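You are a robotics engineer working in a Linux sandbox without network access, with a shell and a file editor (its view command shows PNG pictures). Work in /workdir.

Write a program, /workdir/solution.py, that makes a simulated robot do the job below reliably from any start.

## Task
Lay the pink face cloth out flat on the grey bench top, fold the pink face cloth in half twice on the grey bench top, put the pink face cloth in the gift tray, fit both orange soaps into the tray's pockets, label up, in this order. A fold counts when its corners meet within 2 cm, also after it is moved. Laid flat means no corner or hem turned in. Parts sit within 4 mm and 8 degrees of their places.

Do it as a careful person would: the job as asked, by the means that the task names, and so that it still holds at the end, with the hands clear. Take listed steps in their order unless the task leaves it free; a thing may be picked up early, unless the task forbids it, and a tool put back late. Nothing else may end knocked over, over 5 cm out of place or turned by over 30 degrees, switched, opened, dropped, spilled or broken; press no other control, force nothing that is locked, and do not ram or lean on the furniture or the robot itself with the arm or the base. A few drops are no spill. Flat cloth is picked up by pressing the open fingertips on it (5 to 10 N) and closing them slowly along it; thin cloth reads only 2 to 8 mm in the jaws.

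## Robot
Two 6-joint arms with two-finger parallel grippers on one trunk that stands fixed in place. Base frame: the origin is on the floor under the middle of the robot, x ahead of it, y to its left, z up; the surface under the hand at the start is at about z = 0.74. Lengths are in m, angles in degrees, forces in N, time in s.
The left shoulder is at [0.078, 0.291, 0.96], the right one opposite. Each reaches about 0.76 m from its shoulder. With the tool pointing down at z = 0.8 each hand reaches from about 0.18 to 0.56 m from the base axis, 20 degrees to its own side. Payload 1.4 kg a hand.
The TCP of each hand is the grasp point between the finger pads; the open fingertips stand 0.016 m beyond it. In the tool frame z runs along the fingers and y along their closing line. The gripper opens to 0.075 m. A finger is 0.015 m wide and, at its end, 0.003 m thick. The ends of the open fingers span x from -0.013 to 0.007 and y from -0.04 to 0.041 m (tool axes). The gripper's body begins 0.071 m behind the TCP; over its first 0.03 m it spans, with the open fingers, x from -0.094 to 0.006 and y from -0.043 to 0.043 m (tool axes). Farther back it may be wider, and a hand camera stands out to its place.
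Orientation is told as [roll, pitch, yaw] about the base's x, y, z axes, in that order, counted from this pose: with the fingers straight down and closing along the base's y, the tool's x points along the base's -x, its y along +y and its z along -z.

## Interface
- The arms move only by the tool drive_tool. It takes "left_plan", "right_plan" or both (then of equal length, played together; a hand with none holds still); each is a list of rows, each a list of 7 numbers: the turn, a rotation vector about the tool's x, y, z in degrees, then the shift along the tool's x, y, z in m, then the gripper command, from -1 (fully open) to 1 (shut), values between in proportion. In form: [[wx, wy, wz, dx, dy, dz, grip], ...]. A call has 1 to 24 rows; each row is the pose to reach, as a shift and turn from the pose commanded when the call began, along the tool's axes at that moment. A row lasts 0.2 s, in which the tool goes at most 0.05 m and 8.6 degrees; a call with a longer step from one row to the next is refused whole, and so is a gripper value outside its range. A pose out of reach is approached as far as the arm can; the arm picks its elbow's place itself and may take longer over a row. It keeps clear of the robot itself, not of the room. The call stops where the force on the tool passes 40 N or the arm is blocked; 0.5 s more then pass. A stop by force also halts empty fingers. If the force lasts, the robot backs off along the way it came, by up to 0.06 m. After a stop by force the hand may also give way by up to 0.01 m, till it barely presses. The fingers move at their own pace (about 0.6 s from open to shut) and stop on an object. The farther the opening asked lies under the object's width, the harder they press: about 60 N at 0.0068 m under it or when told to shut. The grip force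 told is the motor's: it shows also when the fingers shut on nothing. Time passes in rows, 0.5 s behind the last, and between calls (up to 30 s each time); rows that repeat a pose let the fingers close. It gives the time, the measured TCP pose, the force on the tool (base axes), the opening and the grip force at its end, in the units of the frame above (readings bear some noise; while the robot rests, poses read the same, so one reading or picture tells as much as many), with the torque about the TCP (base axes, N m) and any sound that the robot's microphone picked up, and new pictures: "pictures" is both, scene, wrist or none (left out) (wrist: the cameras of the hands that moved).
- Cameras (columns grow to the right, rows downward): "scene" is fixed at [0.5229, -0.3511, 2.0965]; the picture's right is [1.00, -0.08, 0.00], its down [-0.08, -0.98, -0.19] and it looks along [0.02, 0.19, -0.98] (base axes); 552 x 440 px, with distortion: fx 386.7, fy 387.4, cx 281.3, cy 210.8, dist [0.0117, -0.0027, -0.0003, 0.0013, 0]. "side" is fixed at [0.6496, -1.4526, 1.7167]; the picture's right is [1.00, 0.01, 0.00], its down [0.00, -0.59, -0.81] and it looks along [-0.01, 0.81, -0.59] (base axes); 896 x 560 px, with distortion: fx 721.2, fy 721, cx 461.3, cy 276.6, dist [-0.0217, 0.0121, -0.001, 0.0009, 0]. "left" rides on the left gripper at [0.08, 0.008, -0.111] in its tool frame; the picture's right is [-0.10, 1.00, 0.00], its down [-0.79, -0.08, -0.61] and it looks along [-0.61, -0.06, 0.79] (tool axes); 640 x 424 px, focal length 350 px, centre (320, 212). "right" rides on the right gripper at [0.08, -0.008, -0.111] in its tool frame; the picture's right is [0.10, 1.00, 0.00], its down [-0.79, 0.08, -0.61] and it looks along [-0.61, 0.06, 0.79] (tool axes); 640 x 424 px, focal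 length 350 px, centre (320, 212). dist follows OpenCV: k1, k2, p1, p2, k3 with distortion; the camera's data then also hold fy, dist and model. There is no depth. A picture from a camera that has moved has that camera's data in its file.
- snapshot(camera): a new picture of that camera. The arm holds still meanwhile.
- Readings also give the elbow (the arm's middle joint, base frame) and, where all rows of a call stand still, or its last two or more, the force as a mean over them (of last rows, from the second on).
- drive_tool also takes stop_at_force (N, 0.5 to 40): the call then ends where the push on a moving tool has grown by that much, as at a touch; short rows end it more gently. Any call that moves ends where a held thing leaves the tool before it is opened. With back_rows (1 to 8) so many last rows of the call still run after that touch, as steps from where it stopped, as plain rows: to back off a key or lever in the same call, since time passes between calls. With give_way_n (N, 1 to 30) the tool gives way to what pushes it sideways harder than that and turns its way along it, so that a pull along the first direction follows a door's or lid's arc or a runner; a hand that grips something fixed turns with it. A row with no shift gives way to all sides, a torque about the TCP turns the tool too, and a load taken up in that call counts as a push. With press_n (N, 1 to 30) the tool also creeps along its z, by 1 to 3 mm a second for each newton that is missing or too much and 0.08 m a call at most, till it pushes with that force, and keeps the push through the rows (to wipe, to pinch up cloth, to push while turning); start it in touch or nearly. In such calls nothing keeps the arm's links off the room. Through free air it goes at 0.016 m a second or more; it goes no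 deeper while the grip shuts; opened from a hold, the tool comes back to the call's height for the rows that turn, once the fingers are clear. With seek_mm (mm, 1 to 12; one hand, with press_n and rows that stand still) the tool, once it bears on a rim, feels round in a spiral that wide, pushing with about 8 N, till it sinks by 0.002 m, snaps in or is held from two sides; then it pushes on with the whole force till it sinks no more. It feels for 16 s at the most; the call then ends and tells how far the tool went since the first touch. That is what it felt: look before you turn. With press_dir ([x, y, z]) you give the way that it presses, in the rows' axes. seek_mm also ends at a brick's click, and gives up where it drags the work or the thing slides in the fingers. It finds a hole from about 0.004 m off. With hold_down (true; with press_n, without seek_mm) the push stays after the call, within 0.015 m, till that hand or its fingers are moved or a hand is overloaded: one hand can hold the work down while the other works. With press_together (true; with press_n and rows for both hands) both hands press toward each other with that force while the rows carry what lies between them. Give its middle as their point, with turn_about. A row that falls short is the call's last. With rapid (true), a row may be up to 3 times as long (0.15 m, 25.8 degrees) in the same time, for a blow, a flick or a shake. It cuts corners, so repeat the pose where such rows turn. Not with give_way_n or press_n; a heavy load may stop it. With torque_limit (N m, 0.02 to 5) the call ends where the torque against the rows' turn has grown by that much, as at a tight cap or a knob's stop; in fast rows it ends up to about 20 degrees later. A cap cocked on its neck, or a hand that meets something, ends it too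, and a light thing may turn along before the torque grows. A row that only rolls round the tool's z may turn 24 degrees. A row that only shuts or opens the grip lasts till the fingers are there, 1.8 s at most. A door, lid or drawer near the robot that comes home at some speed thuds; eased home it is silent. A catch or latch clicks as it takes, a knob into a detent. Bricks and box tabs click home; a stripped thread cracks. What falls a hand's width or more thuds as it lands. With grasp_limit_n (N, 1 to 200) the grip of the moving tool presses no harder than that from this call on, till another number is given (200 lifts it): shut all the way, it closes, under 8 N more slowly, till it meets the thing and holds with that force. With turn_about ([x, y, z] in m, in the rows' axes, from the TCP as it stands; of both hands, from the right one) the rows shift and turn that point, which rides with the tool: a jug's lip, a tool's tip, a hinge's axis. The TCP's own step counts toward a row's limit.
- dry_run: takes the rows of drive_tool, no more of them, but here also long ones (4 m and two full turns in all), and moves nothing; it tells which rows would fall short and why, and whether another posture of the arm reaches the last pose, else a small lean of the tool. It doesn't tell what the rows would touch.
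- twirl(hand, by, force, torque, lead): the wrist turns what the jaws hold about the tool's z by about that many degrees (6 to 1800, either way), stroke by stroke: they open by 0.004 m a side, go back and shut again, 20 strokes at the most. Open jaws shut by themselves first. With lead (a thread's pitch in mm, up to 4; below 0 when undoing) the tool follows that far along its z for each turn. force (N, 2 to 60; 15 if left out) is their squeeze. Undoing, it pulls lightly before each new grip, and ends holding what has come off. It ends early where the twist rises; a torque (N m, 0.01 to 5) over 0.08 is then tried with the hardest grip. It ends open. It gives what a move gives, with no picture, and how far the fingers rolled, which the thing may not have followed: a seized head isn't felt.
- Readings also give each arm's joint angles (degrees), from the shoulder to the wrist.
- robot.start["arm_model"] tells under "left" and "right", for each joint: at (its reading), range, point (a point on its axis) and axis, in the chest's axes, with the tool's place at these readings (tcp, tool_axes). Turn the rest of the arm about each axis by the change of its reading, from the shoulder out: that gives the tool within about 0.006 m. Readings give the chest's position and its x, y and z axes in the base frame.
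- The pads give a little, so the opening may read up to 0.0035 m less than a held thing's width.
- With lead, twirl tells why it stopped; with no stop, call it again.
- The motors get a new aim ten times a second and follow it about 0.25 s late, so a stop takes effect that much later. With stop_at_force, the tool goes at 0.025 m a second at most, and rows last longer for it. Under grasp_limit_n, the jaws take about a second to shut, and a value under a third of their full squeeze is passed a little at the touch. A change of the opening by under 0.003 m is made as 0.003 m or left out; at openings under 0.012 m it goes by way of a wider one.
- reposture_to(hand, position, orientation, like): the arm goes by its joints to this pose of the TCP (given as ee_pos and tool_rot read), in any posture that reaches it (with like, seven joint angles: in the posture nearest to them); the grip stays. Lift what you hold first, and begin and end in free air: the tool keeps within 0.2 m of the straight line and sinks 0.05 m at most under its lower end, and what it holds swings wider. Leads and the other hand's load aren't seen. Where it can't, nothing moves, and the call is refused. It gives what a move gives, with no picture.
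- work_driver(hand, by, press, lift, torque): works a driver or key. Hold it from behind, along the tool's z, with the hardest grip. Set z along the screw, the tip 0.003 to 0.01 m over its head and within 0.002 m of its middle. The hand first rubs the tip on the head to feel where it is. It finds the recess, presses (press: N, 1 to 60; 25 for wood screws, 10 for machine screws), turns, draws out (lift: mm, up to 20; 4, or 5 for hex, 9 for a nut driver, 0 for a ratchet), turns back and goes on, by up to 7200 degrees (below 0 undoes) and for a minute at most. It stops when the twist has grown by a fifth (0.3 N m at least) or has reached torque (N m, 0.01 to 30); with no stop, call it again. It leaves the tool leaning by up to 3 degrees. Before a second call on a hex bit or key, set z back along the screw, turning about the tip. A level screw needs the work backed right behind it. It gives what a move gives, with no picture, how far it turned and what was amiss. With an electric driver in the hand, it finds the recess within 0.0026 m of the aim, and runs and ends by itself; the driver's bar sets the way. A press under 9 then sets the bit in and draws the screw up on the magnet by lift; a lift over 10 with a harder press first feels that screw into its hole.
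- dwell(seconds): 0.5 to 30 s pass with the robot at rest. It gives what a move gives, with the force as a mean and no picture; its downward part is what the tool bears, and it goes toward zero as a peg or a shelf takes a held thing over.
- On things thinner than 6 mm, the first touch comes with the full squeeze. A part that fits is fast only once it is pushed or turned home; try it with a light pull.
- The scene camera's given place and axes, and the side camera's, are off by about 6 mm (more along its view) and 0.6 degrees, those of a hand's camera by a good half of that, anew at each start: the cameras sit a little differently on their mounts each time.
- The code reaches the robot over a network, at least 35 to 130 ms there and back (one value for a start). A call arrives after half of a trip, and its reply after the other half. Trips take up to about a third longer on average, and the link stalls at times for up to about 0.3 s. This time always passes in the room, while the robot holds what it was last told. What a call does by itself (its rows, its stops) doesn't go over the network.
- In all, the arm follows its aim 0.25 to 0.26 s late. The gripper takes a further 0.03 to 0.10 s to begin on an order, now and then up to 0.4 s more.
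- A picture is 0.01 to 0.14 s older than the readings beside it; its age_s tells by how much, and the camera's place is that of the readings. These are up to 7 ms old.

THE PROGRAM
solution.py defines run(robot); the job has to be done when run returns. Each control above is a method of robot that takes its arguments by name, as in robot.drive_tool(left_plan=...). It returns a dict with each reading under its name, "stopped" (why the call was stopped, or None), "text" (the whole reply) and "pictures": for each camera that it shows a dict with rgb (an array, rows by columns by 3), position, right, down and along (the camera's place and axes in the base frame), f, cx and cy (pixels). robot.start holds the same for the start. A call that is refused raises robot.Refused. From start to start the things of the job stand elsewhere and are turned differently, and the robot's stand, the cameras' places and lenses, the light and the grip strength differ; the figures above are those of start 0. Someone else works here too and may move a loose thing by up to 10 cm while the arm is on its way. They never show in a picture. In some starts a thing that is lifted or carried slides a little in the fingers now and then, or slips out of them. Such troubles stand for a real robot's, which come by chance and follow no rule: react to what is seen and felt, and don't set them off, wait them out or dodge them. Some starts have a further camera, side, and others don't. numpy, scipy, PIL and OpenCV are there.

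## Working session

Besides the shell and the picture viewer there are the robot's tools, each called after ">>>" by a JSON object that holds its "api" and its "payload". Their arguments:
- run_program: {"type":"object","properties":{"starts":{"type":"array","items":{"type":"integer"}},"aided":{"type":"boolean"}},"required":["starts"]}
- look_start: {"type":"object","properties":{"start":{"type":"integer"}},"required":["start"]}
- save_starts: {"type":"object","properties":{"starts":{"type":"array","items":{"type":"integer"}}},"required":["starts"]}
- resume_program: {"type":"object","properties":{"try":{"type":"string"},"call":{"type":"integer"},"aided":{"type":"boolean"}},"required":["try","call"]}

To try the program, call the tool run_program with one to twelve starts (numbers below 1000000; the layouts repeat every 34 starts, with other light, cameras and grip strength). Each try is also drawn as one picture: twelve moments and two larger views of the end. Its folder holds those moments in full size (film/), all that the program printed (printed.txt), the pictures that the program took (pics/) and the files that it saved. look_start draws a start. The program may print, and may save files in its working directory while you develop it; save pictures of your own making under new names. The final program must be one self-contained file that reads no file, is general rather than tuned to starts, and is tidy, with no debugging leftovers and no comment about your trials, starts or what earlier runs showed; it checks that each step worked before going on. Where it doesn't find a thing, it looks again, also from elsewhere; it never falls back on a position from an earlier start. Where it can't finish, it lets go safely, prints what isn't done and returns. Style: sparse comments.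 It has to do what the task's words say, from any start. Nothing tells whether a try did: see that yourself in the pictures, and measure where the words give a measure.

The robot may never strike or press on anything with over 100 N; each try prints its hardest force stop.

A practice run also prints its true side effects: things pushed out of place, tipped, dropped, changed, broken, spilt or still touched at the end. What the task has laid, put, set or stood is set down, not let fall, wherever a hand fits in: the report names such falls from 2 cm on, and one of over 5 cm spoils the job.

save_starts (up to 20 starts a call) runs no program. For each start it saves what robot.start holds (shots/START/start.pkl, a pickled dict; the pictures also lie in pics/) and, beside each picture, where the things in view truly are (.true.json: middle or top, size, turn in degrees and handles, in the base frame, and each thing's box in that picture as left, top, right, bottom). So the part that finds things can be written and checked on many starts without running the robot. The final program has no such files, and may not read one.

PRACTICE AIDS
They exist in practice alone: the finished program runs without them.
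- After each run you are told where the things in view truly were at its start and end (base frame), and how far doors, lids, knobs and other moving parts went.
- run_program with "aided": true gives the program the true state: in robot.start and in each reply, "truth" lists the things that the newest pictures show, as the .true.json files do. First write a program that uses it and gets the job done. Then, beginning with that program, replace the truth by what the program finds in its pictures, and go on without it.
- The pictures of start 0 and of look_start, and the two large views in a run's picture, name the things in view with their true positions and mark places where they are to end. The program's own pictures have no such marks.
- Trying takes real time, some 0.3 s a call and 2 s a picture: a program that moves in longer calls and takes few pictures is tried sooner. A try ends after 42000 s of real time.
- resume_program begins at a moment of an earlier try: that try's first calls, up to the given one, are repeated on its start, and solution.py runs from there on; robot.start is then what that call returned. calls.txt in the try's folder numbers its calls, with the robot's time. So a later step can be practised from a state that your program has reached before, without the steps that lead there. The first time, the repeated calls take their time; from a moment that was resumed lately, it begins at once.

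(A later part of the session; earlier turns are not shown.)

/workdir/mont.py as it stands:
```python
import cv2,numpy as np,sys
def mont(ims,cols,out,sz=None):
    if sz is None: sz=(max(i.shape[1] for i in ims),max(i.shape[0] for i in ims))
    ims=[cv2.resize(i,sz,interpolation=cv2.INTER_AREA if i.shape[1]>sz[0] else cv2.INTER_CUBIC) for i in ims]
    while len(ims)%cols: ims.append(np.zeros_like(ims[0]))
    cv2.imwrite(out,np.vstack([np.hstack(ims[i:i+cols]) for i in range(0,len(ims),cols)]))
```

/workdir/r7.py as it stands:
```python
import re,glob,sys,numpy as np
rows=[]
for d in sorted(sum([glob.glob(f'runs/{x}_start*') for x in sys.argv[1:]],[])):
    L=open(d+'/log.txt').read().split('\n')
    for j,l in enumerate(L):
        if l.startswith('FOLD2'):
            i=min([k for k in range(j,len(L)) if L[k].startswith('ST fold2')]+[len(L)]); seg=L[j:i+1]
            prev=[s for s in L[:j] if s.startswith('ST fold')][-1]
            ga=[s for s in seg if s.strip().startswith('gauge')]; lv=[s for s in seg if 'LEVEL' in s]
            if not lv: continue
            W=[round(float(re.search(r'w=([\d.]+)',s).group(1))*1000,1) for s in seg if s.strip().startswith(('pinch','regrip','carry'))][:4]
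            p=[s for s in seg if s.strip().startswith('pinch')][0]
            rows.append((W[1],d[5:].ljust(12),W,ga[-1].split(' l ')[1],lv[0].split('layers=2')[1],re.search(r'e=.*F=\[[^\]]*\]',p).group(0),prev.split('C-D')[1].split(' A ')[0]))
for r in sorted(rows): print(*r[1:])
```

>>> {"api": "run_program", "payload": {"starts": [4,29,2,10,19,5,38,63,36,44,53,39], "aided": true}}

```text
start 4: the program ran to its end; ended at 330 s after 268 calls; force stops 0; side effects: none; picture: runs/044_start4/film.png
truly, at the start (base frame, m): pink face cloth middle [0.625, 0.208, 0.755], its own corners [[0.624, 0.242, 0.742], [0.502, 0.247, 0.746], [0.527, 0.112, 0.743], [0.686, 0.118, 0.743]], 48% lying open; grey bench top top [0.545, -0.18, 0.74], turned -90.0 degrees; gift tray top [0.438, -0.208, 0.745], turned -79.0 degrees; wooden gift tray middle [0.444, -0.238, 0.756], turned -79.0 degrees; lemongrass guest soap middle [0.237, -0.267, 0.754], turned -87.0 degrees; lemongrass guest soap middle [0.241, -0.345, 0.754], turned -87.0 degrees; white soap tray middle [0.239, -0.306, 0.744], turned -87.0 degrees
truly, at the end (base frame, m): pink face cloth middle [0.437, -0.205, 0.764], its own corners [[0.401, -0.283, 0.766], [0.384, -0.283, 0.763], [0.382, -0.279, 0.749], [0.4, -0.248, 0.748]], 23% lying open; grey bench top top [0.545, -0.18, 0.74], turned -90.0 degrees; gift tray top [0.438, -0.208, 0.745], turned -79.0 degrees; wooden gift tray middle [0.444, -0.238, 0.756], turned -79.0 degrees; lemongrass guest soap middle [0.237, -0.267, 0.754], turned -87.0 degrees; lemongrass guest soap middle [0.241, -0.345, 0.754], turned -87.0 degrees; white soap tray middle [0.239, -0.306, 0.744], turned -87.0 degrees

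start 29: the program ran to its end; ended at 324 s after 255 calls; force stops 0; side effects: none; picture: runs/044_start29/film.png
truly, at the start (base frame, m): pink face cloth middle [0.549, 0.19, 0.758], its own corners [[0.549, 0.216, 0.742], [0.422, 0.211, 0.745], [0.452, 0.161, 0.76], [0.607, 0.104, 0.743]], 39% lying open; grey bench top top [0.545, -0.23, 0.74], turned -90.0 degrees; gift tray top [0.42, -0.467, 0.745], turned 90.0 degrees; wooden gift tray middle [0.42, -0.436, 0.756], turned 90.0 degrees; lemongrass guest soap middle [0.249, -0.308, 0.754], turned -114.0 degrees; lemongrass guest soap middle [0.217, -0.379, 0.754], turned -114.0 degrees; white soap tray middle [0.233, -0.344, 0.744], turned -114.0 degrees
truly, at the end (base frame, m): pink face cloth middle [0.444, -0.458, 0.757], its own corners [[0.387, -0.522, 0.768], [0.377, -0.523, 0.755], [0.375, -0.52, 0.748], [0.392, -0.519, 0.748]], 26% lying open; grey bench top top [0.545, -0.23, 0.74], turned -90.0 degrees; gift tray top [0.42, -0.467, 0.745], turned 90.0 degrees; wooden gift tray middle [0.42, -0.436, 0.756], turned 90.0 degrees; lemongrass guest soap middle [0.249, -0.308, 0.754], turned -114.0 degrees; lemongrass guest soap middle [0.217, -0.379, 0.754], turned -114.0 degrees; white soap tray middle [0.233, -0.344, 0.744], turned -114.0 degrees

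start 2: the program ran to its end; ended at 334 s after 226 calls; force stops 0; side effects: none; picture: runs/044_start2/film.png
truly, at the start (base frame, m): pink face cloth middle [0.692, 0.328, 0.758], its own corners [[0.685, 0.354, 0.743], [0.561, 0.329, 0.745], [0.607, 0.318, 0.764], [0.762, 0.249, 0.743]], 36% lying open; grey bench top top [0.595, -0.13, 0.74], turned -90.0 degrees; gift tray top [0.57, -0.204, 0.745], turned 169.0 degrees; wooden gift tray middle [0.54, -0.198, 0.756], turned 169.0 degrees; lemongrass guest soap middle [0.282, -0.236, 0.754], turned -97.0 degrees; lemongrass guest soap middle [0.273, -0.313, 0.754], turned -97.0 degrees; white soap tray middle [0.277, -0.274, 0.744], turned -97.0 degrees
truly, at the end (base frame, m): pink face cloth middle [0.592, -0.195, 0.76], its own corners [[0.506, -0.24, 0.761], [0.511, -0.265, 0.748], [0.505, -0.239, 0.748], [0.616, -0.255, 0.748]], 29% lying open; grey bench top top [0.595, -0.13, 0.74], turned -90.0 degrees; gift tray top [0.57, -0.204, 0.745], turned 169.0 degrees; wooden gift tray middle [0.54, -0.198, 0.756], turned 169.0 degrees; lemongrass guest soap middle [0.282, -0.236, 0.754], turned -97.0 degrees; lemongrass guest soap middle [0.273, -0.313, 0.754], turned -97.0 degrees; white soap tray middle [0.277, -0.274, 0.744], turned -97.0 degrees

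start 10: the program ran to its end; ended at 346 s after 264 calls; force stops 0; side effects: none; picture: runs/044_start10/film.png
truly, at the start (base frame, m): pink face cloth middle [0.613, 0.449, 0.758], its own corners [[0.604, 0.473, 0.743], [0.485, 0.457, 0.745], [0.521, 0.416, 0.761], [0.678, 0.367, 0.743]], 39% lying open; grey bench top top [0.595, -0.03, 0.74], turned -90.0 degrees; gift tray top [0.557, -0.184, 0.745], turned -140.0 degrees; wooden gift tray middle [0.534, -0.204, 0.756], turned -140.0 degrees; lemongrass guest soap middle [0.284, -0.128, 0.754], turned -98.0 degrees; lemongrass guest soap middle [0.274, -0.206, 0.754], turned -98.0 degrees; white soap tray middle [0.279, -0.167, 0.744], turned -98.0 degrees
truly, at the end (base frame, m): pink face cloth middle [0.561, -0.15, 0.761], its own corners [[0.569, -0.245, 0.764], [0.555, -0.249, 0.752], [0.561, -0.245, 0.748], [0.605, -0.117, 0.748]], 26% lying open; grey bench top top [0.595, -0.03, 0.74], turned -90.0 degrees; gift tray top [0.557, -0.184, 0.745], turned -140.0 degrees; wooden gift tray middle [0.534, -0.204, 0.756], turned -140.0 degrees; lemongrass guest soap middle [0.284, -0.128, 0.754], turned -98.0 degrees; lemongrass guest soap middle [0.274, -0.206, 0.754], turned -98.0 degrees; white soap tray middle [0.279, -0.167, 0.744], turned -98.0 degrees

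start 19: the program ran to its end; ended at 305 s after 241 calls; force stops 0; side effects: none; picture: runs/044_start19/film.png
truly, at the start (base frame, m): pink face cloth middle [0.591, 0.442, 0.758], its own corners [[0.572, 0.466, 0.743], [0.465, 0.441, 0.745], [0.5, 0.43, 0.762], [0.657, 0.361, 0.743]], 37% lying open; grey bench top top [0.595, -0.03, 0.74], turned -90.0 degrees; gift tray top [0.479, -0.28, 0.745], turned 72.0 degrees; wooden gift tray middle [0.488, -0.251, 0.756], turned 72.0 degrees; lemongrass guest soap middle [0.292, -0.131, 0.754], turned -100.0 degrees; lemongrass guest soap middle [0.278, -0.208, 0.754], turned -100.0 degrees; white soap tray middle [0.285, -0.17, 0.744], turned -100.0 degrees
truly, at the end (base frame, m): pink face cloth middle [0.338, 0.093, 0.753], its own corners [[0.411, 0.023, 0.755], [0.425, 0.107, 0.746], [0.399, 0.038, 0.743], [0.4, 0.011, 0.749]], 32% lying open; grey bench top top [0.595, -0.03, 0.74], turned -90.0 degrees; gift tray top [0.479, -0.28, 0.745], turned 72.0 degrees; wooden gift tray middle [0.488, -0.251, 0.756], turned 72.0 degrees; lemongrass guest soap middle [0.292, -0.131, 0.754], turned -100.0 degrees; lemongrass guest soap middle [0.278, -0.208, 0.754], turned -100.0 degrees; white soap tray middle [0.285, -0.17, 0.744], turned -100.0 degrees

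start 5: the program ran to its end; ended at 341 s after 276 calls; force stops 0; side effects: none; picture: runs/044_start5/film.png
truly, at the start (base frame, m): pink face cloth middle [0.594, 0.407, 0.757], its own corners [[0.586, 0.433, 0.743], [0.467, 0.4, 0.745], [0.505, 0.36, 0.759], [0.668, 0.336, 0.743]], 39% lying open; grey bench top top [0.595, -0.03, 0.74], turned -90.0 degrees; gift tray top [0.557, -0.186, 0.745], turned -109.0 degrees; wooden gift tray middle [0.547, -0.215, 0.756], turned -109.0 degrees; lemongrass guest soap middle [0.295, -0.103, 0.754], turned -91.0 degrees; lemongrass guest soap middle [0.294, -0.181, 0.754], turned -91.0 degrees; white soap tray middle [0.295, -0.142, 0.744], turned -91.0 degrees
truly, at the end (base frame, m): pink face cloth middle [0.554, -0.173, 0.76], its own corners [[0.485, -0.215, 0.774], [0.468, -0.208, 0.758], [0.468, -0.21, 0.749], [0.48, -0.207, 0.751]], 25% lying open; grey bench top top [0.595, -0.03, 0.74], turned -90.0 degrees; gift tray top [0.557, -0.186, 0.745], turned -109.0 degrees; wooden gift tray middle [0.547, -0.215, 0.756], turned -109.0 degrees; lemongrass guest soap middle [0.295, -0.103, 0.754], turned -91.0 degrees; lemongrass guest soap middle [0.294, -0.181, 0.754], turned -91.0 degrees; white soap tray middle [0.295, -0.142, 0.744], turned -91.0 degrees

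start 38: the program ran to its end; ended at 353 s after 274 calls; force stops 0; side effects: none; picture: runs/044_start38/film.png
truly, at the start (base frame, m): pink face cloth middle [0.625, 0.208, 0.755], its own corners [[0.624, 0.241, 0.742], [0.502, 0.246, 0.746], [0.527, 0.112, 0.743], [0.686, 0.118, 0.743]], 48% lying open; grey bench top top [0.545, -0.18, 0.74], turned -90.0 degrees; gift tray top [0.438, -0.208, 0.745], turned -79.0 degrees; wooden gift tray middle [0.444, -0.238, 0.756], turned -79.0 degrees; lemongrass guest soap middle [0.237, -0.267, 0.754], turned -87.0 degrees; lemongrass guest soap middle [0.24, -0.345, 0.754], turned -87.0 degrees; white soap tray middle [0.239, -0.306, 0.744], turned -87.0 degrees
truly, at the end (base frame, m): pink face cloth middle [0.454, -0.196, 0.766], its own corners [[0.407, -0.289, 0.769], [0.387, -0.275, 0.765], [0.386, -0.284, 0.748], [0.475, -0.157, 0.751]], 24% lying open; grey bench top top [0.545, -0.18, 0.74], turned -90.0 degrees; gift tray top [0.438, -0.208, 0.745], turned -79.0 degrees; wooden gift tray middle [0.444, -0.238, 0.756], turned -79.0 degrees; lemongrass guest soap middle [0.237, -0.267, 0.754], turned -87.0 degrees; lemongrass guest soap middle [0.24, -0.345, 0.754], turned -87.0 degrees; white soap tray middle [0.239, -0.306, 0.744], turned -87.0 degrees

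start 63: the program ran to its end; ended at 348 s after 273 calls; force stops 0; side effects: none; picture: runs/044_start63/film.png
truly, at the start (base frame, m): pink face cloth middle [0.549, 0.19, 0.758], its own corners [[0.549, 0.216, 0.742], [0.422, 0.211, 0.745], [0.452, 0.161, 0.76], [0.607, 0.104, 0.743]], 39% lying open; grey bench top top [0.545, -0.23, 0.74], turned -90.0 degrees; gift tray top [0.42, -0.467, 0.745], turned 90.0 degrees; wooden gift tray middle [0.42, -0.436, 0.756], turned 90.0 degrees; lemongrass guest soap middle [0.249, -0.308, 0.754], turned -114.0 degrees; lemongrass guest soap middle [0.217, -0.379, 0.754], turned -114.0 degrees; white soap tray middle [0.233, -0.344, 0.744], turned -114.0 degrees
truly, at the end (base frame, m): pink face cloth middle [0.434, -0.463, 0.762], its own corners [[0.483, -0.52, 0.769], [0.48, -0.538, 0.758], [0.479, -0.539, 0.748], [0.464, -0.528, 0.748]], 24% lying open; grey bench top top [0.545, -0.23, 0.74], turned -90.0 degrees; gift tray top [0.42, -0.467, 0.745], turned 90.0 degrees; wooden gift tray middle [0.42, -0.436, 0.756], turned 90.0 degrees; lemongrass guest soap middle [0.249, -0.308, 0.754], turned -114.0 degrees; lemongrass guest soap middle [0.217, -0.379, 0.754], turned -114.0 degrees; white soap tray middle [0.233, -0.344, 0.744], turned -114.0 degrees

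start 36: the program ran to its end; ended at 317 s after 232 calls; force stops 0; side effects: none; picture: runs/044_start36/film.png
truly, at the start (base frame, m): pink face cloth middle [0.692, 0.328, 0.758], its own corners [[0.685, 0.354, 0.743], [0.561, 0.329, 0.745], [0.607, 0.318, 0.764], [0.762, 0.249, 0.743]], 36% lying open; grey bench top top [0.595, -0.13, 0.74], turned -90.0 degrees; gift tray top [0.57, -0.204, 0.745], turned 169.0 degrees; wooden gift tray middle [0.54, -0.198, 0.756], turned 169.0 degrees; lemongrass guest soap middle [0.282, -0.236, 0.754], turned -97.0 degrees; lemongrass guest soap middle [0.273, -0.313, 0.754], turned -97.0 degrees; white soap tray middle [0.277, -0.274, 0.744], turned -97.0 degrees
truly, at the end (base frame, m): pink face cloth middle [0.579, -0.195, 0.759], its own corners [[0.51, -0.235, 0.771], [0.497, -0.241, 0.754], [0.501, -0.242, 0.748], [0.513, -0.23, 0.748]], 27% lying open; grey bench top top [0.595, -0.13, 0.74], turned -90.0 degrees; gift tray top [0.57, -0.204, 0.745], turned 169.0 degrees; wooden gift tray middle [0.54, -0.198, 0.756], turned 169.0 degrees; lemongrass guest soap middle [0.282, -0.236, 0.754], turned -97.0 degrees; lemongrass guest soap middle [0.273, -0.313, 0.754], turned -97.0 degrees; white soap tray middle [0.277, -0.274, 0.744], turned -97.0 degrees

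start 44: the program ran to its end; ended at 349 s after 277 calls; force stops 0; side effects: none; picture: runs/044_start44/film.png
truly, at the start (base frame, m): pink face cloth middle [0.613, 0.448, 0.758], its own corners [[0.604, 0.472, 0.743], [0.485, 0.457, 0.745], [0.521, 0.416, 0.761], [0.678, 0.367, 0.743]], 39% lying open; grey bench top top [0.595, -0.03, 0.74], turned -90.0 degrees; gift tray top [0.557, -0.184, 0.745], turned -140.0 degrees; wooden gift tray middle [0.534, -0.204, 0.756], turned -140.0 degrees; lemongrass guest soap middle [0.284, -0.129, 0.754], turned -98.0 degrees; lemongrass guest soap middle [0.274, -0.206, 0.754], turned -98.0 degrees; white soap tray middle [0.279, -0.167, 0.744], turned -98.0 degrees
truly, at the end (base frame, m): pink face cloth middle [0.612, -0.173, 0.76], its own corners [[0.621, -0.26, 0.765], [0.61, -0.264, 0.755], [0.599, -0.263, 0.749], [0.606, -0.248, 0.748]], 26% lying open; grey bench top top [0.595, -0.03, 0.74], turned -90.0 degrees; gift tray top [0.608, -0.208, 0.745], turned -140.0 degrees; wooden gift tray middle [0.585, -0.229, 0.756], turned -140.0 degrees; lemongrass guest soap middle [0.284, -0.129, 0.754], turned -98.0 degrees; lemongrass guest soap middle [0.274, -0.206, 0.754], turned -98.0 degrees; white soap tray middle [0.279, -0.167, 0.744], turned -98.0 degrees

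start 53: the program ran to its end; ended at 347 s after 269 calls; force stops 0; side effects: none; picture: runs/044_start53/film.png
truly, at the start (base frame, m): pink face cloth middle [0.591, 0.442, 0.758], its own corners [[0.572, 0.466, 0.743], [0.465, 0.441, 0.745], [0.5, 0.43, 0.762], [0.657, 0.361, 0.743]], 37% lying open; grey bench top top [0.595, -0.03, 0.74], turned -90.0 degrees; gift tray top [0.479, -0.28, 0.745], turned 72.0 degrees; wooden gift tray middle [0.488, -0.251, 0.756], turned 72.0 degrees; lemongrass guest soap middle [0.292, -0.131, 0.754], turned -100.0 degrees; lemongrass guest soap middle [0.278, -0.208, 0.754], turned -100.0 degrees; white soap tray middle [0.285, -0.17, 0.744], turned -100.0 degrees
truly, at the end (base frame, m): pink face cloth middle [0.495, -0.28, 0.762], its own corners [[0.51, -0.363, 0.775], [0.494, -0.367, 0.772], [0.496, -0.359, 0.748], [0.501, -0.352, 0.75]], 26% lying open; grey bench top top [0.595, -0.03, 0.74], turned -90.0 degrees; gift tray top [0.479, -0.28, 0.745], turned 72.0 degrees; wooden gift tray middle [0.488, -0.251, 0.756], turned 72.0 degrees; lemongrass guest soap middle [0.292, -0.131, 0.754], turned -100.0 degrees; lemongrass guest soap middle [0.278, -0.208, 0.754], turned -100.0 degrees; white soap tray middle [0.285, -0.17, 0.744], turned -100.0 degrees

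start 39: the program ran to its end; ended at 333 s after 266 calls; force stops 0; side effects: none; picture: runs/044_start39/film.png
truly, at the start (base frame, m): pink face cloth middle [0.594, 0.407, 0.757], its own corners [[0.586, 0.433, 0.743], [0.467, 0.4, 0.745], [0.505, 0.36, 0.759], [0.668, 0.336, 0.743]], 39% lying open; grey bench top top [0.595, -0.03, 0.74], turned -90.0 degrees; gift tray top [0.557, -0.186, 0.745], turned -109.0 degrees; wooden gift tray middle [0.547, -0.215, 0.756], turned -109.0 degrees; lemongrass guest soap middle [0.295, -0.103, 0.754], turned -91.0 degrees; lemongrass guest soap middle [0.294, -0.181, 0.754], turned -91.0 degrees; white soap tray middle [0.295, -0.142, 0.744], turned -91.0 degrees
truly, at the end (base frame, m): pink face cloth middle [0.533, -0.186, 0.766], its own corners [[0.575, -0.265, 0.773], [0.54, -0.245, 0.748], [0.563, -0.25, 0.765], [0.583, -0.209, 0.748]], 21% lying open; grey bench top top [0.595, -0.03, 0.74], turned -90.0 degrees; gift tray top [0.557, -0.186, 0.745], turned -109.0 degrees; wooden gift tray middle [0.547, -0.215, 0.756], turned -109.0 degrees; lemongrass guest soap middle [0.295, -0.103, 0.754], turned -91.0 degrees; lemongrass guest soap middle [0.294, -0.181, 0.754], turned -91.0 degrees; white soap tray middle [0.295, -0.142, 0.744], turned -91.0 degrees
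```

```bash
cd /workdir; for n in 4 29 2 10 19 5 38 63 36 44 53 39; do echo == $n; grep -h "^ST \(fold\|stow\|slid\|free\)\|^STOW\|  |\|^NOTE [tcunl]" runs/044_start$n/log.txt | sed 's/ A \[[^]]*\]//; s/ D \[[^]]*\]//; s/, /,/g' | grep -v "^ST free " | cut -c1-110; done
```

```text
== 4
ST fold1 B-A[1,-7] C-D[3,-8] z [3,8,17,3] top 26 t=110
ST fold2 B[-7,-3] C[-8,-3] D[4,-1] max=12 z [3,8,23,25] top 47 t=148
STOW Dm bench
ST slid B[-6,-4] C[-8,-3] D[4,0] max=12 z [3,8,23,23] top 44 t=165
STOW Dm bench
ST stow B[-12,-9] C[-17,-10] D[-4,-9] max=20 z [3,3,19,26] top 42 t=218
STOW Ec bench
ST stow B[-10,-4] C[-15,2] D[-1,0] max=15 z [3,3,11,26] top 41 t=269
STOW R tray
ST free2 B[-23,-28] C[-22,-32] D[-5,-35] max=38 z [8,9,23,26] top 50 t=323
ST stow B[-23,-28] C[-22,-32] D[-5,-35] max=38 z [8,9,23,26] top 50 t=330
== 29
ST fold1 B-A[11,-11] C-D[5,-9] z [3,13,12,3] top 28 t=110
ST fold2 B[-10,-13] C[-10,-16] D[1,-8] max=19 z [3,8,16,24] top 45 t=147
STOW Ec bench
ST stow B[-11,-7] C[-10,-11] D[5,-6] max=16 z [3,3,15,23] top 44 t=192
STOW R bench
  | ["right hand out of reach,approached as far as the arm can: row 1 (row 1: the arm can't take that pose fro
ST free2 B[-14,-2] C[-11,-7] D[5,-2] max=19 z [3,4,14,23] top 41 t=260
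ST stow B[-14,-3] C[-11,-7] D[5,-2] max=19 z [3,4,14,23] top 41 t=273
STOW Dt tray
ST stow B[-17,-1] C[-15,-4] D[-5,-3] max=17 z [8,8,15,28] top 41 t=324
== 2
ST fold1 B-A[11,-12] C-D[11,-13] z [3,11,10,6] top 24 t=150
ST fold2 B[-11,-11] C[-7,-29] D[-10,1] max=30 z [3,5,7,25] top 40 t=191
STOW R bench
ST free2 B[-19,-4] C[-17,-24] D[-19,6] max=30 z [3,3,3,19] top 37 t=268
ST stow B[-19,-4] C[-17,-24] D[-19,6] max=30 z [3,3,3,19] top 37 t=281
STOW Dt tray
ST stow B[-112,-9] C[-100,-33] D[-111,-9] max=112 z [8,8,8,21] top 53 t=334
== 10
ST fold1 B-A[3,-6] C-D[2,-10] z [3,12,16,3] top 23 t=147
ST fold2 B[-6,-2] C[-14,-4] D[-1,2] max=15 z [3,8,18,22] top 44 t=184
STOW Dt bench
ST slid B[-6,-3] C[-14,-4] D[0,2] max=15 z [3,8,18,22] top 43 t=201
STOW Dt bench
ST stow B[-14,-9] C[-20,-9] D[-9,-11] max=22 z [3,3,8,27] top 41 t=248
STOW Em bench
ST stow B[-12,-10] C[-21,-6] D[-15,-8] max=22 z [3,3,3,26] top 42 t=297
STOW Dm tray
ST stow B[-115,-71] C[-122,-70] D[-109,-76] max=141 z [8,8,12,24] top 49 t=346
== 19
ST fold1 B-A[-4,-6] C-D[-2,-8] z [3,10,9,3] top 16 t=142
ST fold2 B[-4,3] C[-21,-1] D[-8,-7] max=21 z [3,8,20,25] top 34 t=179
STOW Em bench
ST stow B[11,9] C[-13,1] D[-1,-2] max=25 z [3,8,5,17] top 34 t=223
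STOW Dm bench
ST slid B[12,8] C[-12,1] D[1,-1] max=25 z [3,8,5,17] top 33 t=239
STOW Dm bench
ST slid B[11,8] C[-14,2] D[-1,0] max=26 z [3,8,4,18] top 33 t=257
STOW Dm bench
ST stow B[-69,26] C[-96,25] D[-84,14] max=99 z [6,3,9,15] top 33 t=305
NOTE unfolded
== 5
ST fold1 B-A[16,0] C-D[8,0] z [3,4,17,3] top 25 t=150
ST fold2 B[3,-16] C[0,-17] D[21,-3] max=25 z [3,4,13,24] top 43 t=185
STOW Dm bench
ST slid B[3,-16] C[-1,-17] D[21,-3] max=26 z [3,4,13,23] top 41 t=208
STOW Dm bench
ST slid B[3,-16] C[0,-17] D[22,-2] max=27 z [3,4,13,23] top 41 t=227
STOW Dm bench
ST stow B[-5,-18] C[-5,-21] D[13,-17] max=22 z [9,3,9,26] top 42 t=278
STOW R tray
ST free2 B[-10,-7] C[-11,-5] D[8,-6] max=18 z [11,9,18,34] top 45 t=335
ST stow B[-10,-7] C[-11,-5] D[8,-6] max=18 z [11,9,18,34] top 45 t=341
== 38
ST fold1 B-A[12,-7] C-D[8,-8] z [3,3,17,3] top 28 t=121
ST fold2 B[-7,-13] C[-11,-3] D[4,1] max=18 z [3,3,27,24] top 48 t=158
STOW Ec bench
ST stow B[-11,-15] C[-17,-3] D[1,-3] max=19 z [3,3,21,21] top 40 t=201
STOW Dt bench
ST stow B[-9,-10] C[-18,4] D[-4,3] max=18 z [4,3,21,24] top 32 t=248
STOW Dm bench
ST stow B[-13,-9] C[-19,3] D[-5,-1] max=19 z [4,3,21,27] top 36 t=294
STOW R tray
ST free2 B[-110,-105] C[-107,-97] D[-90,-114] max=155 z [11,8,25,29] top 66 t=347
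ST stow B[-110,-109] C[-107,-101] D[-90,-118] max=155 z [11,8,25,29] top 66 t=353
== 63
ST fold1 B-A[13,-4] C-D[10,-6] z [3,12,16,3] top 26 t=116
ST fold2 B[-4,-14] C[-8,-10] D[6,0] max=17 z [3,7,24,22] top 48 t=154
STOW R bench
ST slid B[-4,-14] C[-8,-10] D[6,0] max=17 z [3,7,23,21] top 45 t=171
STOW R bench
  | ["right hand out of reach,approached as far as the arm can: row 1 (row 1: the arm can't take that pose fro
ST free2 B[-8,-10] C[-15,-7] D[1,1] max=18 z [3,7,16,23] top 42 t=239
ST stow B[-8,-10] C[-15,-7] D[1,1] max=18 z [3,7,16,23] top 42 t=252
STOW Em bench
ST stow B[3,-24] C[0,-21] D[16,-19] max=25 z [3,7,12,30] top 48 t=297
STOW Ec tray
ST stow B[-11,-15] C[-10,-16] D[8,-19] max=21 z [8,8,18,29] top 50 t=347
== 36
ST fold1 B-A[7,-11] C-D[17,-11] z [3,13,9,5] top 24 t=130
NOTE thin 0.0044
ST fold2 B-A[-7,-11] C-D[-4,-18] z [3,11,7,3] top 22 t=158
ST fold2 B[-6,-11] C[-12,-10] D[3,5] max=21 z [3,8,25,25] top 50 t=196
STOW Dt bench
ST slid B[-6,-11] C[-12,-9] D[4,6] max=22 z [3,8,23,23] top 47 t=215
STOW Dt bench
ST stow B[-6,-12] C[-14,-10] D[0,-1] max=17 z [3,3,10,28] top 46 t=265
STOW Dm tray
ST stow B[-9,-14] C[-13,-14] D[-2,-6] max=19 z [8,8,14,31] top 49 t=317
== 44
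ST fold1 B-A[-4,-11] C-D[-1,-9] z [3,13,10,3] top 25 t=143
ST fold2 B[-8,3] C[-10,-2] D[1,0] max=11 z [3,8,20,23] top 43 t=180
STOW Em bench
ST stow B[-5,-4] C[-6,-10] D[8,-8] max=14 z [3,7,15,23] top 38 t=224
STOW Ec bench
ST stow B[-9,1] C[-4,-6] D[13,-7] max=23 z [3,6,14,23] top 37 t=267
STOW Dt tray
ST slid B[-9,1] C[-3,-6] D[14,-5] max=24 z [3,7,14,23] top 36 t=285
STOW Dt tray
ST slid B[-9,1] C[-4,-6] D[14,-4] max=24 z [3,7,14,23] top 37 t=300
STOW Dt tray
ST stow B[-15,-7] C[-7,-15] D[4,-19] max=22 z [8,9,15,25] top 47 t=349
== 53
ST fold1 B-A[-3,-7] C-D[-1,-7] z [3,16,15,5] top 25 t=138
ST fold2 B[-6,1] C[-13,3] D[1,-1] max=15 z [3,9,24,24] top 39 t=176
STOW Dm bench
ST slid B[-6,2] C[-13,4] D[1,0] max=15 z [3,9,23,23] top 38 t=194
STOW Dm bench
ST stow B[-13,-4] C[-21,-4] D[-7,-11] max=21 z [3,8,20,24] top 40 t=242
STOW Dt bench
ST stow B[-17,-6] C[-23,-4] D[-12,-14] max=23 z [3,5,15,23] top 35 t=295
STOW Ec tray
ST stow B[-8,2] C[-16,1] D[-7,-12] max=17 z [10,8,32,35] top 51 t=346
== 39
ST fold1 B-A[-58,-6] C-D[-72,-18] z [3,33,18,3] top 33 t=136
ST fold2 B[-15,45] C[-21,66] D[7,10] max=69 z [3,17,14,25] top 42 t=173
STOW Ec bench
ST stow B[-6,39] C[-11,63] D[7,3] max=64 z [3,19,12,28] top 41 t=220
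STOW Em bench
ST stow B[12,28] C[7,58] D[21,-4] max=64 z [3,19,19,30] top 39 t=269
STOW R tray
ST free2 B[-45,4] C[-49,27] D[-55,-13] max=57 z [8,25,8,33] top 51 t=327
ST stow B[-45,3] C[-49,27] D[-55,-13] max=57 z [8,25,8,33] top 51 t=333
```

```bash
cd /workdir && cat mm.py al.py; ls runs/044_start4/pics | grep png | tail -70 | tr '\n' ' '; cat r4.py; python3 r4.py 044
```

```text
import cv2,sys
from mont import mont
ims=[]
for a in sys.argv[2:]:
    run,*ns=a.split(',')
    for n in ns:
        import glob
        f=glob.glob(f'runs/{run}/pics/{n}*.png')[0]; im=cv2.imread(f)
        if 'scene' in f:
            import numpy as np
            h=cv2.cvtColor(im,cv2.COLOR_BGR2LAB)[...,1].astype(int); h=cv2.blur(h.astype(np.float32),(15,15)); y,x=np.unravel_index(h.argmax(),h.shape)
            im=cv2.resize(cv2.getRectSubPix(im,(150,100),(float(x),float(y))),(640,424),interpolation=cv2.INTER_CUBIC)
        elif 'side' not in f: im=im[::-1,::-1].copy()
        cv2.putText(im,run[4:]+' '+n,(3,24),0,0.8,(0,0,255),2); ims.append(im)
mont(ims,int(sys.argv[1]),'v/m0.png',(400,265))
import cv2,sys,glob
from mont import mont
d='runs/'+sys.argv[1]; fs=sorted(glob.glob(f'{d}/pics/*_{sys.argv[2]}.png')); a,b=int(sys.argv[3]),int(sys.argv[4]); fs=fs[a:b if b else None]; ims=[]
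for f in fs:
    im=cv2.imread(f)[::-1,::-1].copy(); cv2.putText(im,f.split('/')[-1][:3],(3,24),0,0.8,(0,0,255),2); ims.append(im)
mont(ims,4,'v/m0.png',(400,265))
053_right.png 058_left.png 058_right.png 064_left.png 064_right.png 071_left.png 071_right.png 075_left.png 075_right.png 081_left.png 081_right.png 095_scene.png 097_left.png 102_left.png 107_left.png 117_left.png 120_left.png 123_left.png 137_scene.png 139_left.png 142_left.png 154_scene.png 160_right.png 165_right.png 171_right.png 175_right.png 178_right.png 179_left.png 183_right.png 184_left.png 186_right.png 187_left.png 189_right.png 191_left.png 196_right.png 197_left.png 202_scene.png 206_right.png 210_right.png 215_right.png 219_right.png 224_right.png 226_right.png 227_left.png 231_right.png 232_left.png 234_right.png 236_left.png 238_right.png 239_left.png 244_right.png 245_left.png 249_scene.png 251_right.png 255_right.png 259_right.png 265_right.png 266_left.png 270_right.png 272_left.png 274_right.png 275_left.png 277_right.png 278_left.png 282_right.png 284_right.png 285_left.png 296_right.png 297_left.png 301_scene.png import re,glob,sys,numpy as np
n=lambda s:[np.array(eval(x),float) for x in re.findall(r'\[[^\[\]]*\]',s)]
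rows=[]; X=[]
for d in sorted(sum([glob.glob(f'runs/{r}_start*') for r in sys.argv[1:]],[])):
    L=open(d+'/log.txt').read().split('\n')
    for i,l in enumerate(L):
        if l.startswith('ST fold1') and 'B-A' in l:
            j=max(k for k in range(i) if L[k].startswith('FOLD1'))
            seg=L[j:i+1]
            tr=[n(s) for s in seg if s.startswith('TR lay')]
            if len(tr)<3: continue
            f=n(l); g={}
            oc0=np.array(eval([s for s in L[:j] if s.startswith('LOOK')][-1].split('oc=')[1]))[:,:2]*1000
            k=np.argsort(oc0[:,0]); u=oc0[k[2:]].mean(0)-oc0[k[:2]].mean(0); u/=np.linalg.norm(u); v=np.array([-u[1],u[0]])
            q=oc0@np.array([u,v]).T; far=q[k[2:]]; far=far[np.argsort(-far[:,1])]
            for s in seg:
                if s.startswith('BITE'):
                    w=s.split()
                    if 'gauged' in s: g={'l':float(w[3]),'r':float(w[8])}
                    else: g[w[1][0]]=float(w[2])
            W={s.split()[2]:float(re.search(r'w=([\d.]+)',s).group(1))*1000 for s in seg if s.strip().startswith('carry') and float(re.search(r'w=([\d.]+)',s).group(1))<0.01}
            s0={}
            for s in seg:
                if s.strip().startswith('sight') and 'None' not in s:
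                    s0.setdefault(s.split()[1][0],[]).append([np.array(list(map(float,x.split()))) for x in re.findall(r'\[([^\]]*)\]',s)])
            o=f'{d[5:]:12s} GAP {f[1][0]:3.0f} {f[0][0]:3.0f} mean {(f[0][0]+f[1][0])/2:5.1f} v {(f[0][1]+f[1][1])/2:5.1f}'
            row=[(f[0][0]+f[1][0])/2,(f[0][1]+f[1][1])/2]
            for h,k,fr in (('l',0,far[0]),('r',4,far[1])):
                t=tr[-1]; slide=fr[0]-tr[0][k+2][0]; seen=(s0[h][-1][0]+s0[h][-1][1]-s0[h][-3][1])@u
                o+=f' | g{g[h]:.0f} w{W[h]:.1f} slide {slide:.0f} seen {seen:.0f} sum {slide+seen:.0f}'
                row+=[g[h],W[h],slide,seen]
            rows.append((row[0],o.replace(', ',','))); X.append(row+[int(d[5:8])])
for _,o in sorted(rows): print(o)
np.save('v/r4.npy',X)
044_start39  GAP -72 -58 mean -65.0 v -12.0 | g35 w4.9 slide 134 seen -20 sum 114 | g37 w3.8 slide 98 seen 11 sum 109
044_start19  GAP  -2  -4 mean  -3.0 v  -7.0 | g33 w3.6 slide 135 seen -14 sum 121 | g36 w3.0 slide 90 seen 16 sum 106
044_start44  GAP  -1  -4 mean  -2.5 v -10.0 | g35 w3.4 slide 114 seen -2 sum 113 | g35 w3.8 slide 109 seen 3 sum 112
044_start53  GAP  -1  -3 mean  -2.0 v  -7.0 | g32 w4.6 slide 120 seen -10 sum 110 | g34 w3.6 slide 101 seen 13 sum 114
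044_start4   GAP   3   1 mean   2.0 v  -7.5 | g33 w4.5 slide 123 seen -10 sum 113 | g38 w4.0 slide 124 seen -9 sum 115
044_start10  GAP   2   3 mean   2.5 v  -8.0 | g36 w3.7 slide 126 seen -11 sum 115 | g35 w4.0 slide 108 seen 2 sum 110
044_start29  GAP   5  11 mean   8.0 v -10.0 | g39 w4.6 slide 139 seen -23 sum 116 | g42 w4.0 slide 125 seen 6 sum 131
044_start38  GAP   8  12 mean  10.0 v  -7.5 | g36 w4.7 slide 127 seen -11 sum 116 | g40 w4.3 slide 124 seen -5 sum 119
044_start2   GAP  11  11 mean  11.0 v -12.5 | g35 w4.6 slide 120 seen -1 sum 119 | g41 w5.0 slide 116 seen 4 sum 120
044_start63  GAP  10  13 mean  11.5 v  -5.0 | g40 w4.2 slide 144 seen -31 sum 113 | g43 w5.1 slide 116 seen 7 sum 123
044_start36  GAP  17   7 mean  12.0 v -11.0 | g31 w3.6 slide 111 seen -0 sum 111 | g39 w3.8 slide 104 seen 7 sum 112
044_start5   GAP   8  16 mean  12.0 v   0.0 | g36 w4.8 slide 135 seen -27 sum 108 | g40 w4.6 slide 112 seen 2 sum 114
```

```bash
cd /workdir && sed -n '/^FOLD1/,/^ST fold1/p' runs/044_start39/log.txt | cut -c1-250; python3 r5.py 044 | cut -c1-260; python3 r7.py 044 | cut -c1-220
```

```text
FOLD1
  sight left [-3. -1.] [-8. 13.] 0.92
  sight right [0. 1.] [-0. -2.] 0.97
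  sight left [2. 1.] [-11.  12.] 0.92
  sight right [1. 1.] [-0. -1.] 0.97
  touch   t=100 l p=[0.298 0.275 0.756] e=[-10.6  -0.3  -5.2] rot=[ 10. -14. -91.] F=[1. 1. 4.] w=0.0483 ff=0.1
  touch   t=100 r p=[0.321 0.029 0.764] e=[-4.3 -5.4  2.5] rot=[-11. -13.  94.] F=[1. 0. 9.] w=0.0483 ff=0.1
  touch   t=103 l p=[0.313 0.277 0.755] e=[ 1.3  1.1 -2. ] rot=[ -2. -14. -88.] F=[ 0. -1.  4.] w=0.0483 ff=0.0
  touch   t=103 r p=[0.332 0.033 0.762] e=[ 2.7 -1.2  4.7] rot=[  2. -14.  91.] F=[-3. -3.  9.] w=0.0483 ff=0.0
  sight left [ -4. -11.] [-9. 13.] 0.9
  gauge l in=6.0 side=11.8 level=-2.6
  sight right [2. 0.] [1. 0.] 0.97
  gauge r in=0.9 side=-1.4 level=4.2
NOTE again
  touch   t=107 l p=[0.306 0.266 0.755] e=[-1.2  0.  -2. ] rot=[ -2. -14. -88.] F=[1. 1. 5.] w=0.0483 ff=0.1
  touch   t=107 r p=[0.331 0.035 0.762] e=[2.7 0.3 4.9] rot=[  2. -14.  91.] F=[ 0. -0.  8.] w=0.0483 ff=0.0
  sight left [ 0. -1.] [-13.   3.] 0.91
  gauge l in=-1.1 side=1.2 level=-2.7
  sight right [2. 1.] [-0.  1.] 0.97
  gauge r in=1.0 side=-0.9 level=4.4
  LEVEL l layers=1 bench=-3.4 step=2.3 trim=-2.0
  LEVEL r layers=1 bench=4.0 step=2.0 trim=-2.3
  pinch   t=110 l p=[0.316 0.265 0.752] e=[-10.6  -1.2  -3.9] rot=[  7. -14. -90.] F=[-5.  0.  7.] w=0.0049 ff=16.9
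  pinch   t=110 r p=[0.346 0.036 0.76 ] e=[-5.6  0.   3.4] rot=[ -7. -14.  93.] F=[-6. -5. 10.] w=0.0038 ff=56.0
BITE left 35 -20 0.0049
BITE right 37 22 0.0038
  carry   t=112 l p=[0.296 0.264 0.902] e=[ 6.8 -1.4  1.6] rot=[  2. -14. -89.] F=[-2.  2. -4.] w=0.0049 ff=16.3
  carry   t=112 r p=[0.32  0.035 0.899] e=[ 5.2  1.  -1.6] rot=[ -1. -15.  92.] F=[-0. -1. -3.] w=0.0038 ff=56.4
  carry   t=115 l p=[0.31  0.257 0.812] e=[ 2.2 -1.3  0.4] rot=[  0. -14. -89.] F=[ 1. -1.  3.] w=0.0049 ff=16.2
  carry   t=115 r p=[0.342 0.024 0.819] e=[2.2 1.9 0.3] rot=[ -1. -14.  91.] F=[-1.  0.  2.] w=0.0038 ff=55.8
  sight left [-19.   9.] [-13.   2.] 0.93
  sight right [ 6. 11.] [2. 2.] 0.98
TR lay L tip [321, 245, 56] C [325, 254, 62] D [447, 298, 3] sh [-32, 8] | R tip [343, 19, 63] B [343, 9, 79] A [479, 32, 3] sh [8, 8] top 79
  carry   t=118 l p=[0.351 0.265 0.819] e=[ 2.3 -1.  -0.2] rot=[  1. -14. -89.] F=[-6. -1.  1.] w=0.0049 ff=16.5
  carry   t=118 r p=[0.407 0.033 0.826] e=[ 1.2  1.7 -0.1] rot=[ -1. -14.  91.] F=[-10.  -7.  -1.] w=0.0038 ff=56.2
  sight left [ 1. 10.] [-32.   8.] 0.92
  sight right [3. 8.] [8. 8.] 0.98
TR lay L tip [362, 252, 64] C [365, 262, 70] D [447, 298, 3] sh [-31, 18] | R tip [408, 25, 71] B [409, 16, 87] A [480, 32, 3] sh [12, 16] top 87
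  carry   t=120 l p=[0.382 0.276 0.791] e=[ 4.  -1.6  0.2] rot=[  1. -14. -89.] F=[-6. -1.  2.] w=0.0049 ff=17.0
  carry   t=120 r p=[0.437 0.043 0.798] e=[-0.   3.3 -0.4] rot=[ -0. -14.  92.] F=[-12.  -8.   1.] w=0.0038 ff=55.8
  sight left [-3. 15.] [-31.  18.] 0.83
  sight right [1. 1.] [11. 16.] 0.98
TR lay L tip [392, 262, 36] C [397, 273, 43] D [447, 298, 3] sh [-33, 27] | R tip [439, 33, 42] B [440, 23, 58] A [480, 32, 3] sh [13, 17] top 58
  carry   t=125 l p=[0.389 0.282 0.766] e=[ 1.3 -4.9  2.4] rot=[  0. -15. -89.] F=[-5. -3.  3.] w=0.0049 ff=17.0
  carry   t=125 r p=[0.45  0.048 0.772] e=[0.4 6.4 1.6] rot=[ -1. -15.  92.] F=[-12.  -6.   2.] w=0.0038 ff=55.5
  carry   t=126 l p=[0.39  0.282 0.763] e=[ 2.1 -4.7  3.4] rot=[  0. -15. -89.] F=[-5. -3.  4.] w=0.0049 ff=16.6
  carry   t=126 r p=[0.451 0.048 0.769] e=[0.6 6.4 2.7] rot=[ -0. -15.  92.] F=[-9. -4.  3.] w=0.0038 ff=55.9
  carry   t=128 l p=[0.398 0.284 0.765] e=[-4.  -2.4 -0.7] rot=[ 18. -14. -93.] F=[-5. -1.  1.] w=0.0462 ff=0.0
  carry   t=128 r p=[0.464 0.041 0.773] e=[-0.3 -0.6  0. ] rot=[-17. -14.  96.] F=[-10.  -8.   2.] w=0.0462 ff=0.0
  carry   t=130 l p=[0.403 0.285 0.812] e=[ 1.3 -2.2 -0. ] rot=[ 18. -14. -93.] F=[-2.  1. -4.] w=0.0462 ff=0.2
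  carry   t=130 r p=[0.465 0.041 0.815] e=[ 0.9 -1.3 -4.3] rot=[-18. -14.  96.] F=[-1. -1. -4.] w=0.0462 ff=0.1
LOOK t=136/303 area=0.47 angles=[101, 90, 97, 97] open=0.47 top=0.773 oc=[[0.447, 0.308, 0.743], [0.376, 0.288, 0.758], [0.431, 0.038, 0.773], [0.489, 0.046, 0.743]]
ST fold1 B-A[-58, -6] C-D[-72, -18] z [3, 33, 18, 3] A [490, 33] D [459, 296] top 33 t=136
044_start10  pre [3, -6] [2, -10] FIN [-6, -2] [-14, -4] [-1, 2] | D-A [-9, 100] [-10, 68] [-8, 57] D-tip [47, 21, -3] Amv [0, -1] sights [-2, -1] [-5, 6] [2, -1] [0, -1] ['in=-0.2', 'side=-3.0', 'level=3.7'] [8.0] -18.  -1.   4.
044_start19  pre [-4, -6] [-2, -8] FIN [-4, 3] [-21, -1] [-8, -7] | D-A [-16, 109] [-13, 76] [-12, 65] D-tip [39, 27, 4] Amv [0, 0] sights [-7, -1] [1, 8] [0, 0] [-1, 1] ['in=-1.2', 'side=1.2', 'level=4.7'] [7.9] -18.  -0.  -2.
044_start2   pre [11, -12] [11, -13] FIN [-11, -11] [-7, -29] [-10, 1] | D-A [-5, 99] [-2, 49] [1, 37] D-tip [35, 21, -1] Amv [0, -1] sights [-4, -2] [-1, -11] [0, -1] [-3, 1] ['in=-0.9', 'side=2.4', 'level=4.2'] [8.3] -18.  -0.   2.
044_start29  pre [11, -11] [5, -9] FIN [-10, -13] [-10, -16] [1, -8] | D-A [-2, 89] [-3, 71] [-3, 59] D-tip [36, 13, 0] Amv [0, 0] sights [1, -3] [-7, 24] [1, -2] [0, 0] ['in=-2.2', 'side=3.0', 'level=3.7'] [7.0] -17.  -1.   4.
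044_start36  pre [-7, -11] [-4, -18] FIN [-6, -11] [-12, -10] [3, 5] | D-A [-12, 93] [-9, 56] [-4, 46] D-tip [29, 19, -4] Amv [0, -4] sights [-8, -2] [3, 0] [1, -1] [0, -3] ['in=-3.0', 'side=-1.0', 'level=3.3'] [7.8] -17.   0.  -4.
044_start38  pre [12, -7] [8, -8] FIN [-7, -13] [-11, -3] [4, 1] | D-A [-7, 87] [-8, 62] [-6, 51] D-tip [35, 10, -4] Amv [0, -1] sights [-1, -1] [-6, 15] [0, -2] [-3, -2] ['in=-1.6', 'side=1.5', 'level=4.1'] [8.4] -17.  -1.   2.
044_start39  pre [-58, -6] [-72, -18] FIN [-15, 45] [-21, 66] [7, 10] | D-A [-16, 104] [-12, 85] [-9, 74] D-tip [49, 17, -5] Amv [0, -1] sights [-7, -2] [0, 21] [-1, -4] [-4, -1] ['in=2.3', 'side=0.2', 'level=6.5'] [9.5] -18.  -0.   8.
044_start4   pre [1, -7] [3, -8] FIN [-7, -3] [-8, -3] [4, -1] | D-A [-3, 95] [-5, 64] [-5, 52] D-tip [38, 12, -3] Amv [0, 0] sights [0, -3] [-7, 9] [0, -2] [-2, -1] ['in=-3.7', 'side=3.1', 'level=3.7'] [7.5] -17.  -1.   2.
044_start44  pre [-4, -11] [-1, -9] FIN [-8, 3] [-10, -2] [1, 0] | D-A [-11, 100] [-13, 72] [-11, 61] D-tip [43, 26, 0] Amv [0, 0] sights [-3, -2] [-4, 13] [1, -2] [0, -1] ['in=-0.8', 'side=0.6', 'level=3.8'] [8.0] -18.  -0.  -2.
044_start5   pre [16, 0] [8, 0] FIN [3, -16] [0, -17] [21, -3] | D-A [1, 108] [1, 88] [-1, 75] D-tip [35, 12, 0] Amv [0, 0] sights [2, 3] [-10, 20] [-2, -2] [-1, -1] ['in=0.8', 'side=0.9', 'level=4.0'] [8.0] -16.   0.  12.
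044_start53  pre [-3, -7] [-1, -7] FIN [-6, 1] [-13, 3] [1, -1] | D-A [-4, 99] [-8, 66] [-4, 58] D-tip [43, 21, 1] Amv [0, -1] sights [-6, -1] [-3, 8] [0, 1] [0, -1] ['in=-1.2', 'side=2.7', 'level=5.3'] [8.3] -17.   0.   7.
044_start63  pre [13, -4] [10, -6] FIN [-4, -14] [-8, -10] [6, 0] | D-A [-3, 89] [-1, 72] [-3, 60] D-tip [36, 7, -3] Amv [1, -1] sights [1, -1] [-7, 25] [1, -1] [1, -3] ['in=-2.5', 'side=3.4', 'level=4.1'] [7.8] -17.  -1.   4.
044_start36  [5.3, 4.4, 4.2, 60.4] in=-2.0 side=-0.8 level=3.1  bench=-1.9 step=5.0 trim=-2.2 e=[ 0.5 13.3 -0.6] rot=[-17.   0.  -7.] F=[-2.  3. 11.] [17, -11] z [3, 13, 9, 5]
044_start29  [7.0, 6.4, 6.4, 6.4] in=-2.2 side=3.0 level=3.7  bench=0.2 step=3.6 trim=-3.7 e=[1.6 8.  0.4] rot=[-17.  -1.   4.] F=[ 0.  4. 13.] [5, -9] z [3, 13, 12, 3]
044_start63  [7.8, 6.6, 6.6, 6.6] in=-2.5 side=3.4 level=4.1  bench=0.3 step=3.9 trim=-3.4 e=[1.4 8.3 0.9] rot=[-17.  -1.   4.] F=[-0.  2. 13.] [10, -6] z [3, 12, 16, 3]
044_start19  [7.9, 6.7, 6.6, 6.6] in=-1.2 side=1.2 level=4.7  bench=-0.2 step=5.0 trim=-2.2 e=[ 0.4 11.6  2.4] rot=[-18.  -0.  -2.] F=[-3.  3. 12.] [-2, -8] z [3, 10, 9, 3]
044_start2   [8.3, 6.7, 6.6, 6.6] in=-0.9 side=2.4 level=4.2  bench=-1.3 step=5.6 trim=-1.5 e=[-1.4 10.2  1.5] rot=[-18.  -0.   2.] F=[-1.  4. 13.] [11, -13] z [3, 11, 10, 6]
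044_start4   [7.5, 6.7, 6.5, 6.5] in=-3.7 side=3.1 level=3.7  bench=-0.1 step=3.8 trim=-3.4 e=[-0.7  8.3  0.5] rot=[-17.  -1.   2.] F=[ 1.  3. 13.] [3, -8] z [3, 8, 17, 3]
044_start44  [8.0, 6.8, 6.5, 6.5] in=-0.8 side=0.6 level=3.8  bench=-1.1 step=4.9 trim=-2.3 e=[0.8 8.9 0.2] rot=[-18.  -0.  -2.] F=[-2.  3. 11.] [-1, -9] z [3, 13, 10, 3]
044_start5   [8.0, 6.9, 6.7, 6.7] in=0.8 side=0.9 level=4.0  bench=0.7 step=3.4 trim=-3.9 e=[-3.1  8.2  2.8] rot=[-16.   0.  12.] F=[-2.  3. 14.] [8, 0] z [3, 4, 17, 3]
044_start36  [7.8, 7.2, 6.8, 6.8] in=-3.0 side=-1.0 level=3.3  bench=-1.8 step=5.1 trim=-2.1 e=[-0.8 11.1 -0.8] rot=[-17.   0.  -4.] F=[-1.  2. 11.] [-4, -18] z [3, 11, 7, 3]
044_start10  [8.0, 7.3, 7.0, 7.0] in=-0.2 side=-3.0 level=3.7  bench=-1.2 step=5.0 trim=-2.2 e=[-0.3  8.4  0.3] rot=[-18.  -1.   4.] F=[-2.  3. 12.] [2, -10] z [3, 12, 16, 3]
044_start53  [8.3, 7.6, 7.6, 7.6] in=-1.2 side=2.7 level=5.3  bench=0.3 step=5.0 trim=-2.2 e=[-0.9 11.8  2.8] rot=[-17.   0.   7.] F=[-1.  4. 14.] [-1, -7] z [3, 16, 15, 5]
044_start38  [8.4, 7.7, 6.8, 6.8] in=-1.6 side=1.5 level=4.1  bench=-0.2 step=4.4 trim=-2.9 e=[-1.2  9.4  0.6] rot=[-17.  -1.   2.] F=[-1.  2. 12.] [8, -8] z [3, 3, 17, 3]
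044_start39  [9.5, 8.9, 8.6, 8.6] in=2.3 side=0.2 level=6.5  bench=1.1 step=5.4 trim=-1.7 e=[-2.6  8.1  3.6] rot=[-18.  -0.   8.] F=[-1.  3. 13.] [-72, -18] z [3, 33, 18, 3]
```

```bash
cd /workdir && ls runs/044_start39/pics | grep png | sed -n 18,50p | tr '\n' ' '; grep -n "" runs/044_start39/calls.txt | sed -n 78,106p | cut -c1-100; ls runs/044_start39/film
```

```text
074_right.png 078_left.png 078_right.png 084_left.png 084_right.png 089_left.png 089_right.png 096_left.png 096_right.png 100_left.png 100_right.png 106_left.png 106_right.png 119_scene.png 121_left.png 124_left.png 130_left.png 139_left.png 142_left.png 147_left.png 161_scene.png 167_right.png 171_right.png 176_right.png 179_right.png 180_left.png 184_right.png 185_left.png 187_right.png 189_left.png 191_right.png 192_left.png 197_right.png 78:78 114.8 s drive_tool
79:79 115.5 s drive_tool
80:80 115.8 s dry_run
81:81 117.8 s drive_tool
82:82 118.5 s drive_tool
83:83 118.9 s dry_run
84:84 120.5 s drive_tool
85:85 121.5 s drive_tool
86:86 122.4 s drive_tool
87:87 123.2 s drive_tool
88:88 123.5 s dry_run
89:89 124.8 s drive_tool
90:90 124.9 s dry_run
91:91 125.9 s drive_tool
92:92 125.9 s dry_run
93:93 128.1 s drive_tool
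94:94 128.2 s dry_run
95:95 129.6 s drive_tool
96:96 130.6 s drive_tool
97:97 130.7 s dry_run
98:98 135.6 s drive_tool
99:99 135.7 s snapshot
100:100 136.3 s dry_run
101:101 139.2 s drive_tool
102:102 139.3 s dry_run
103:103 140.5 s drive_tool
104:104 141.3 s drive_tool
105:105 142.8 s drive_tool
106:106 143.9 s drive_tool
00_0s.png
01_26s.png
02_46s.png
03_63s.png
04_87s.png
05_104s.png
06_130s.png
07_162s.png
08_195s.png
09_232s.png
10_284s.png
11_333s.png
```

```bash
cd /workdir && python3 mm.py 4 044_start39,089_l,089_r,096_l,096_r,100_l,100_r,106_l,106_r,119_s,121_l,124_l,139_l
```

```text
(no output)
```

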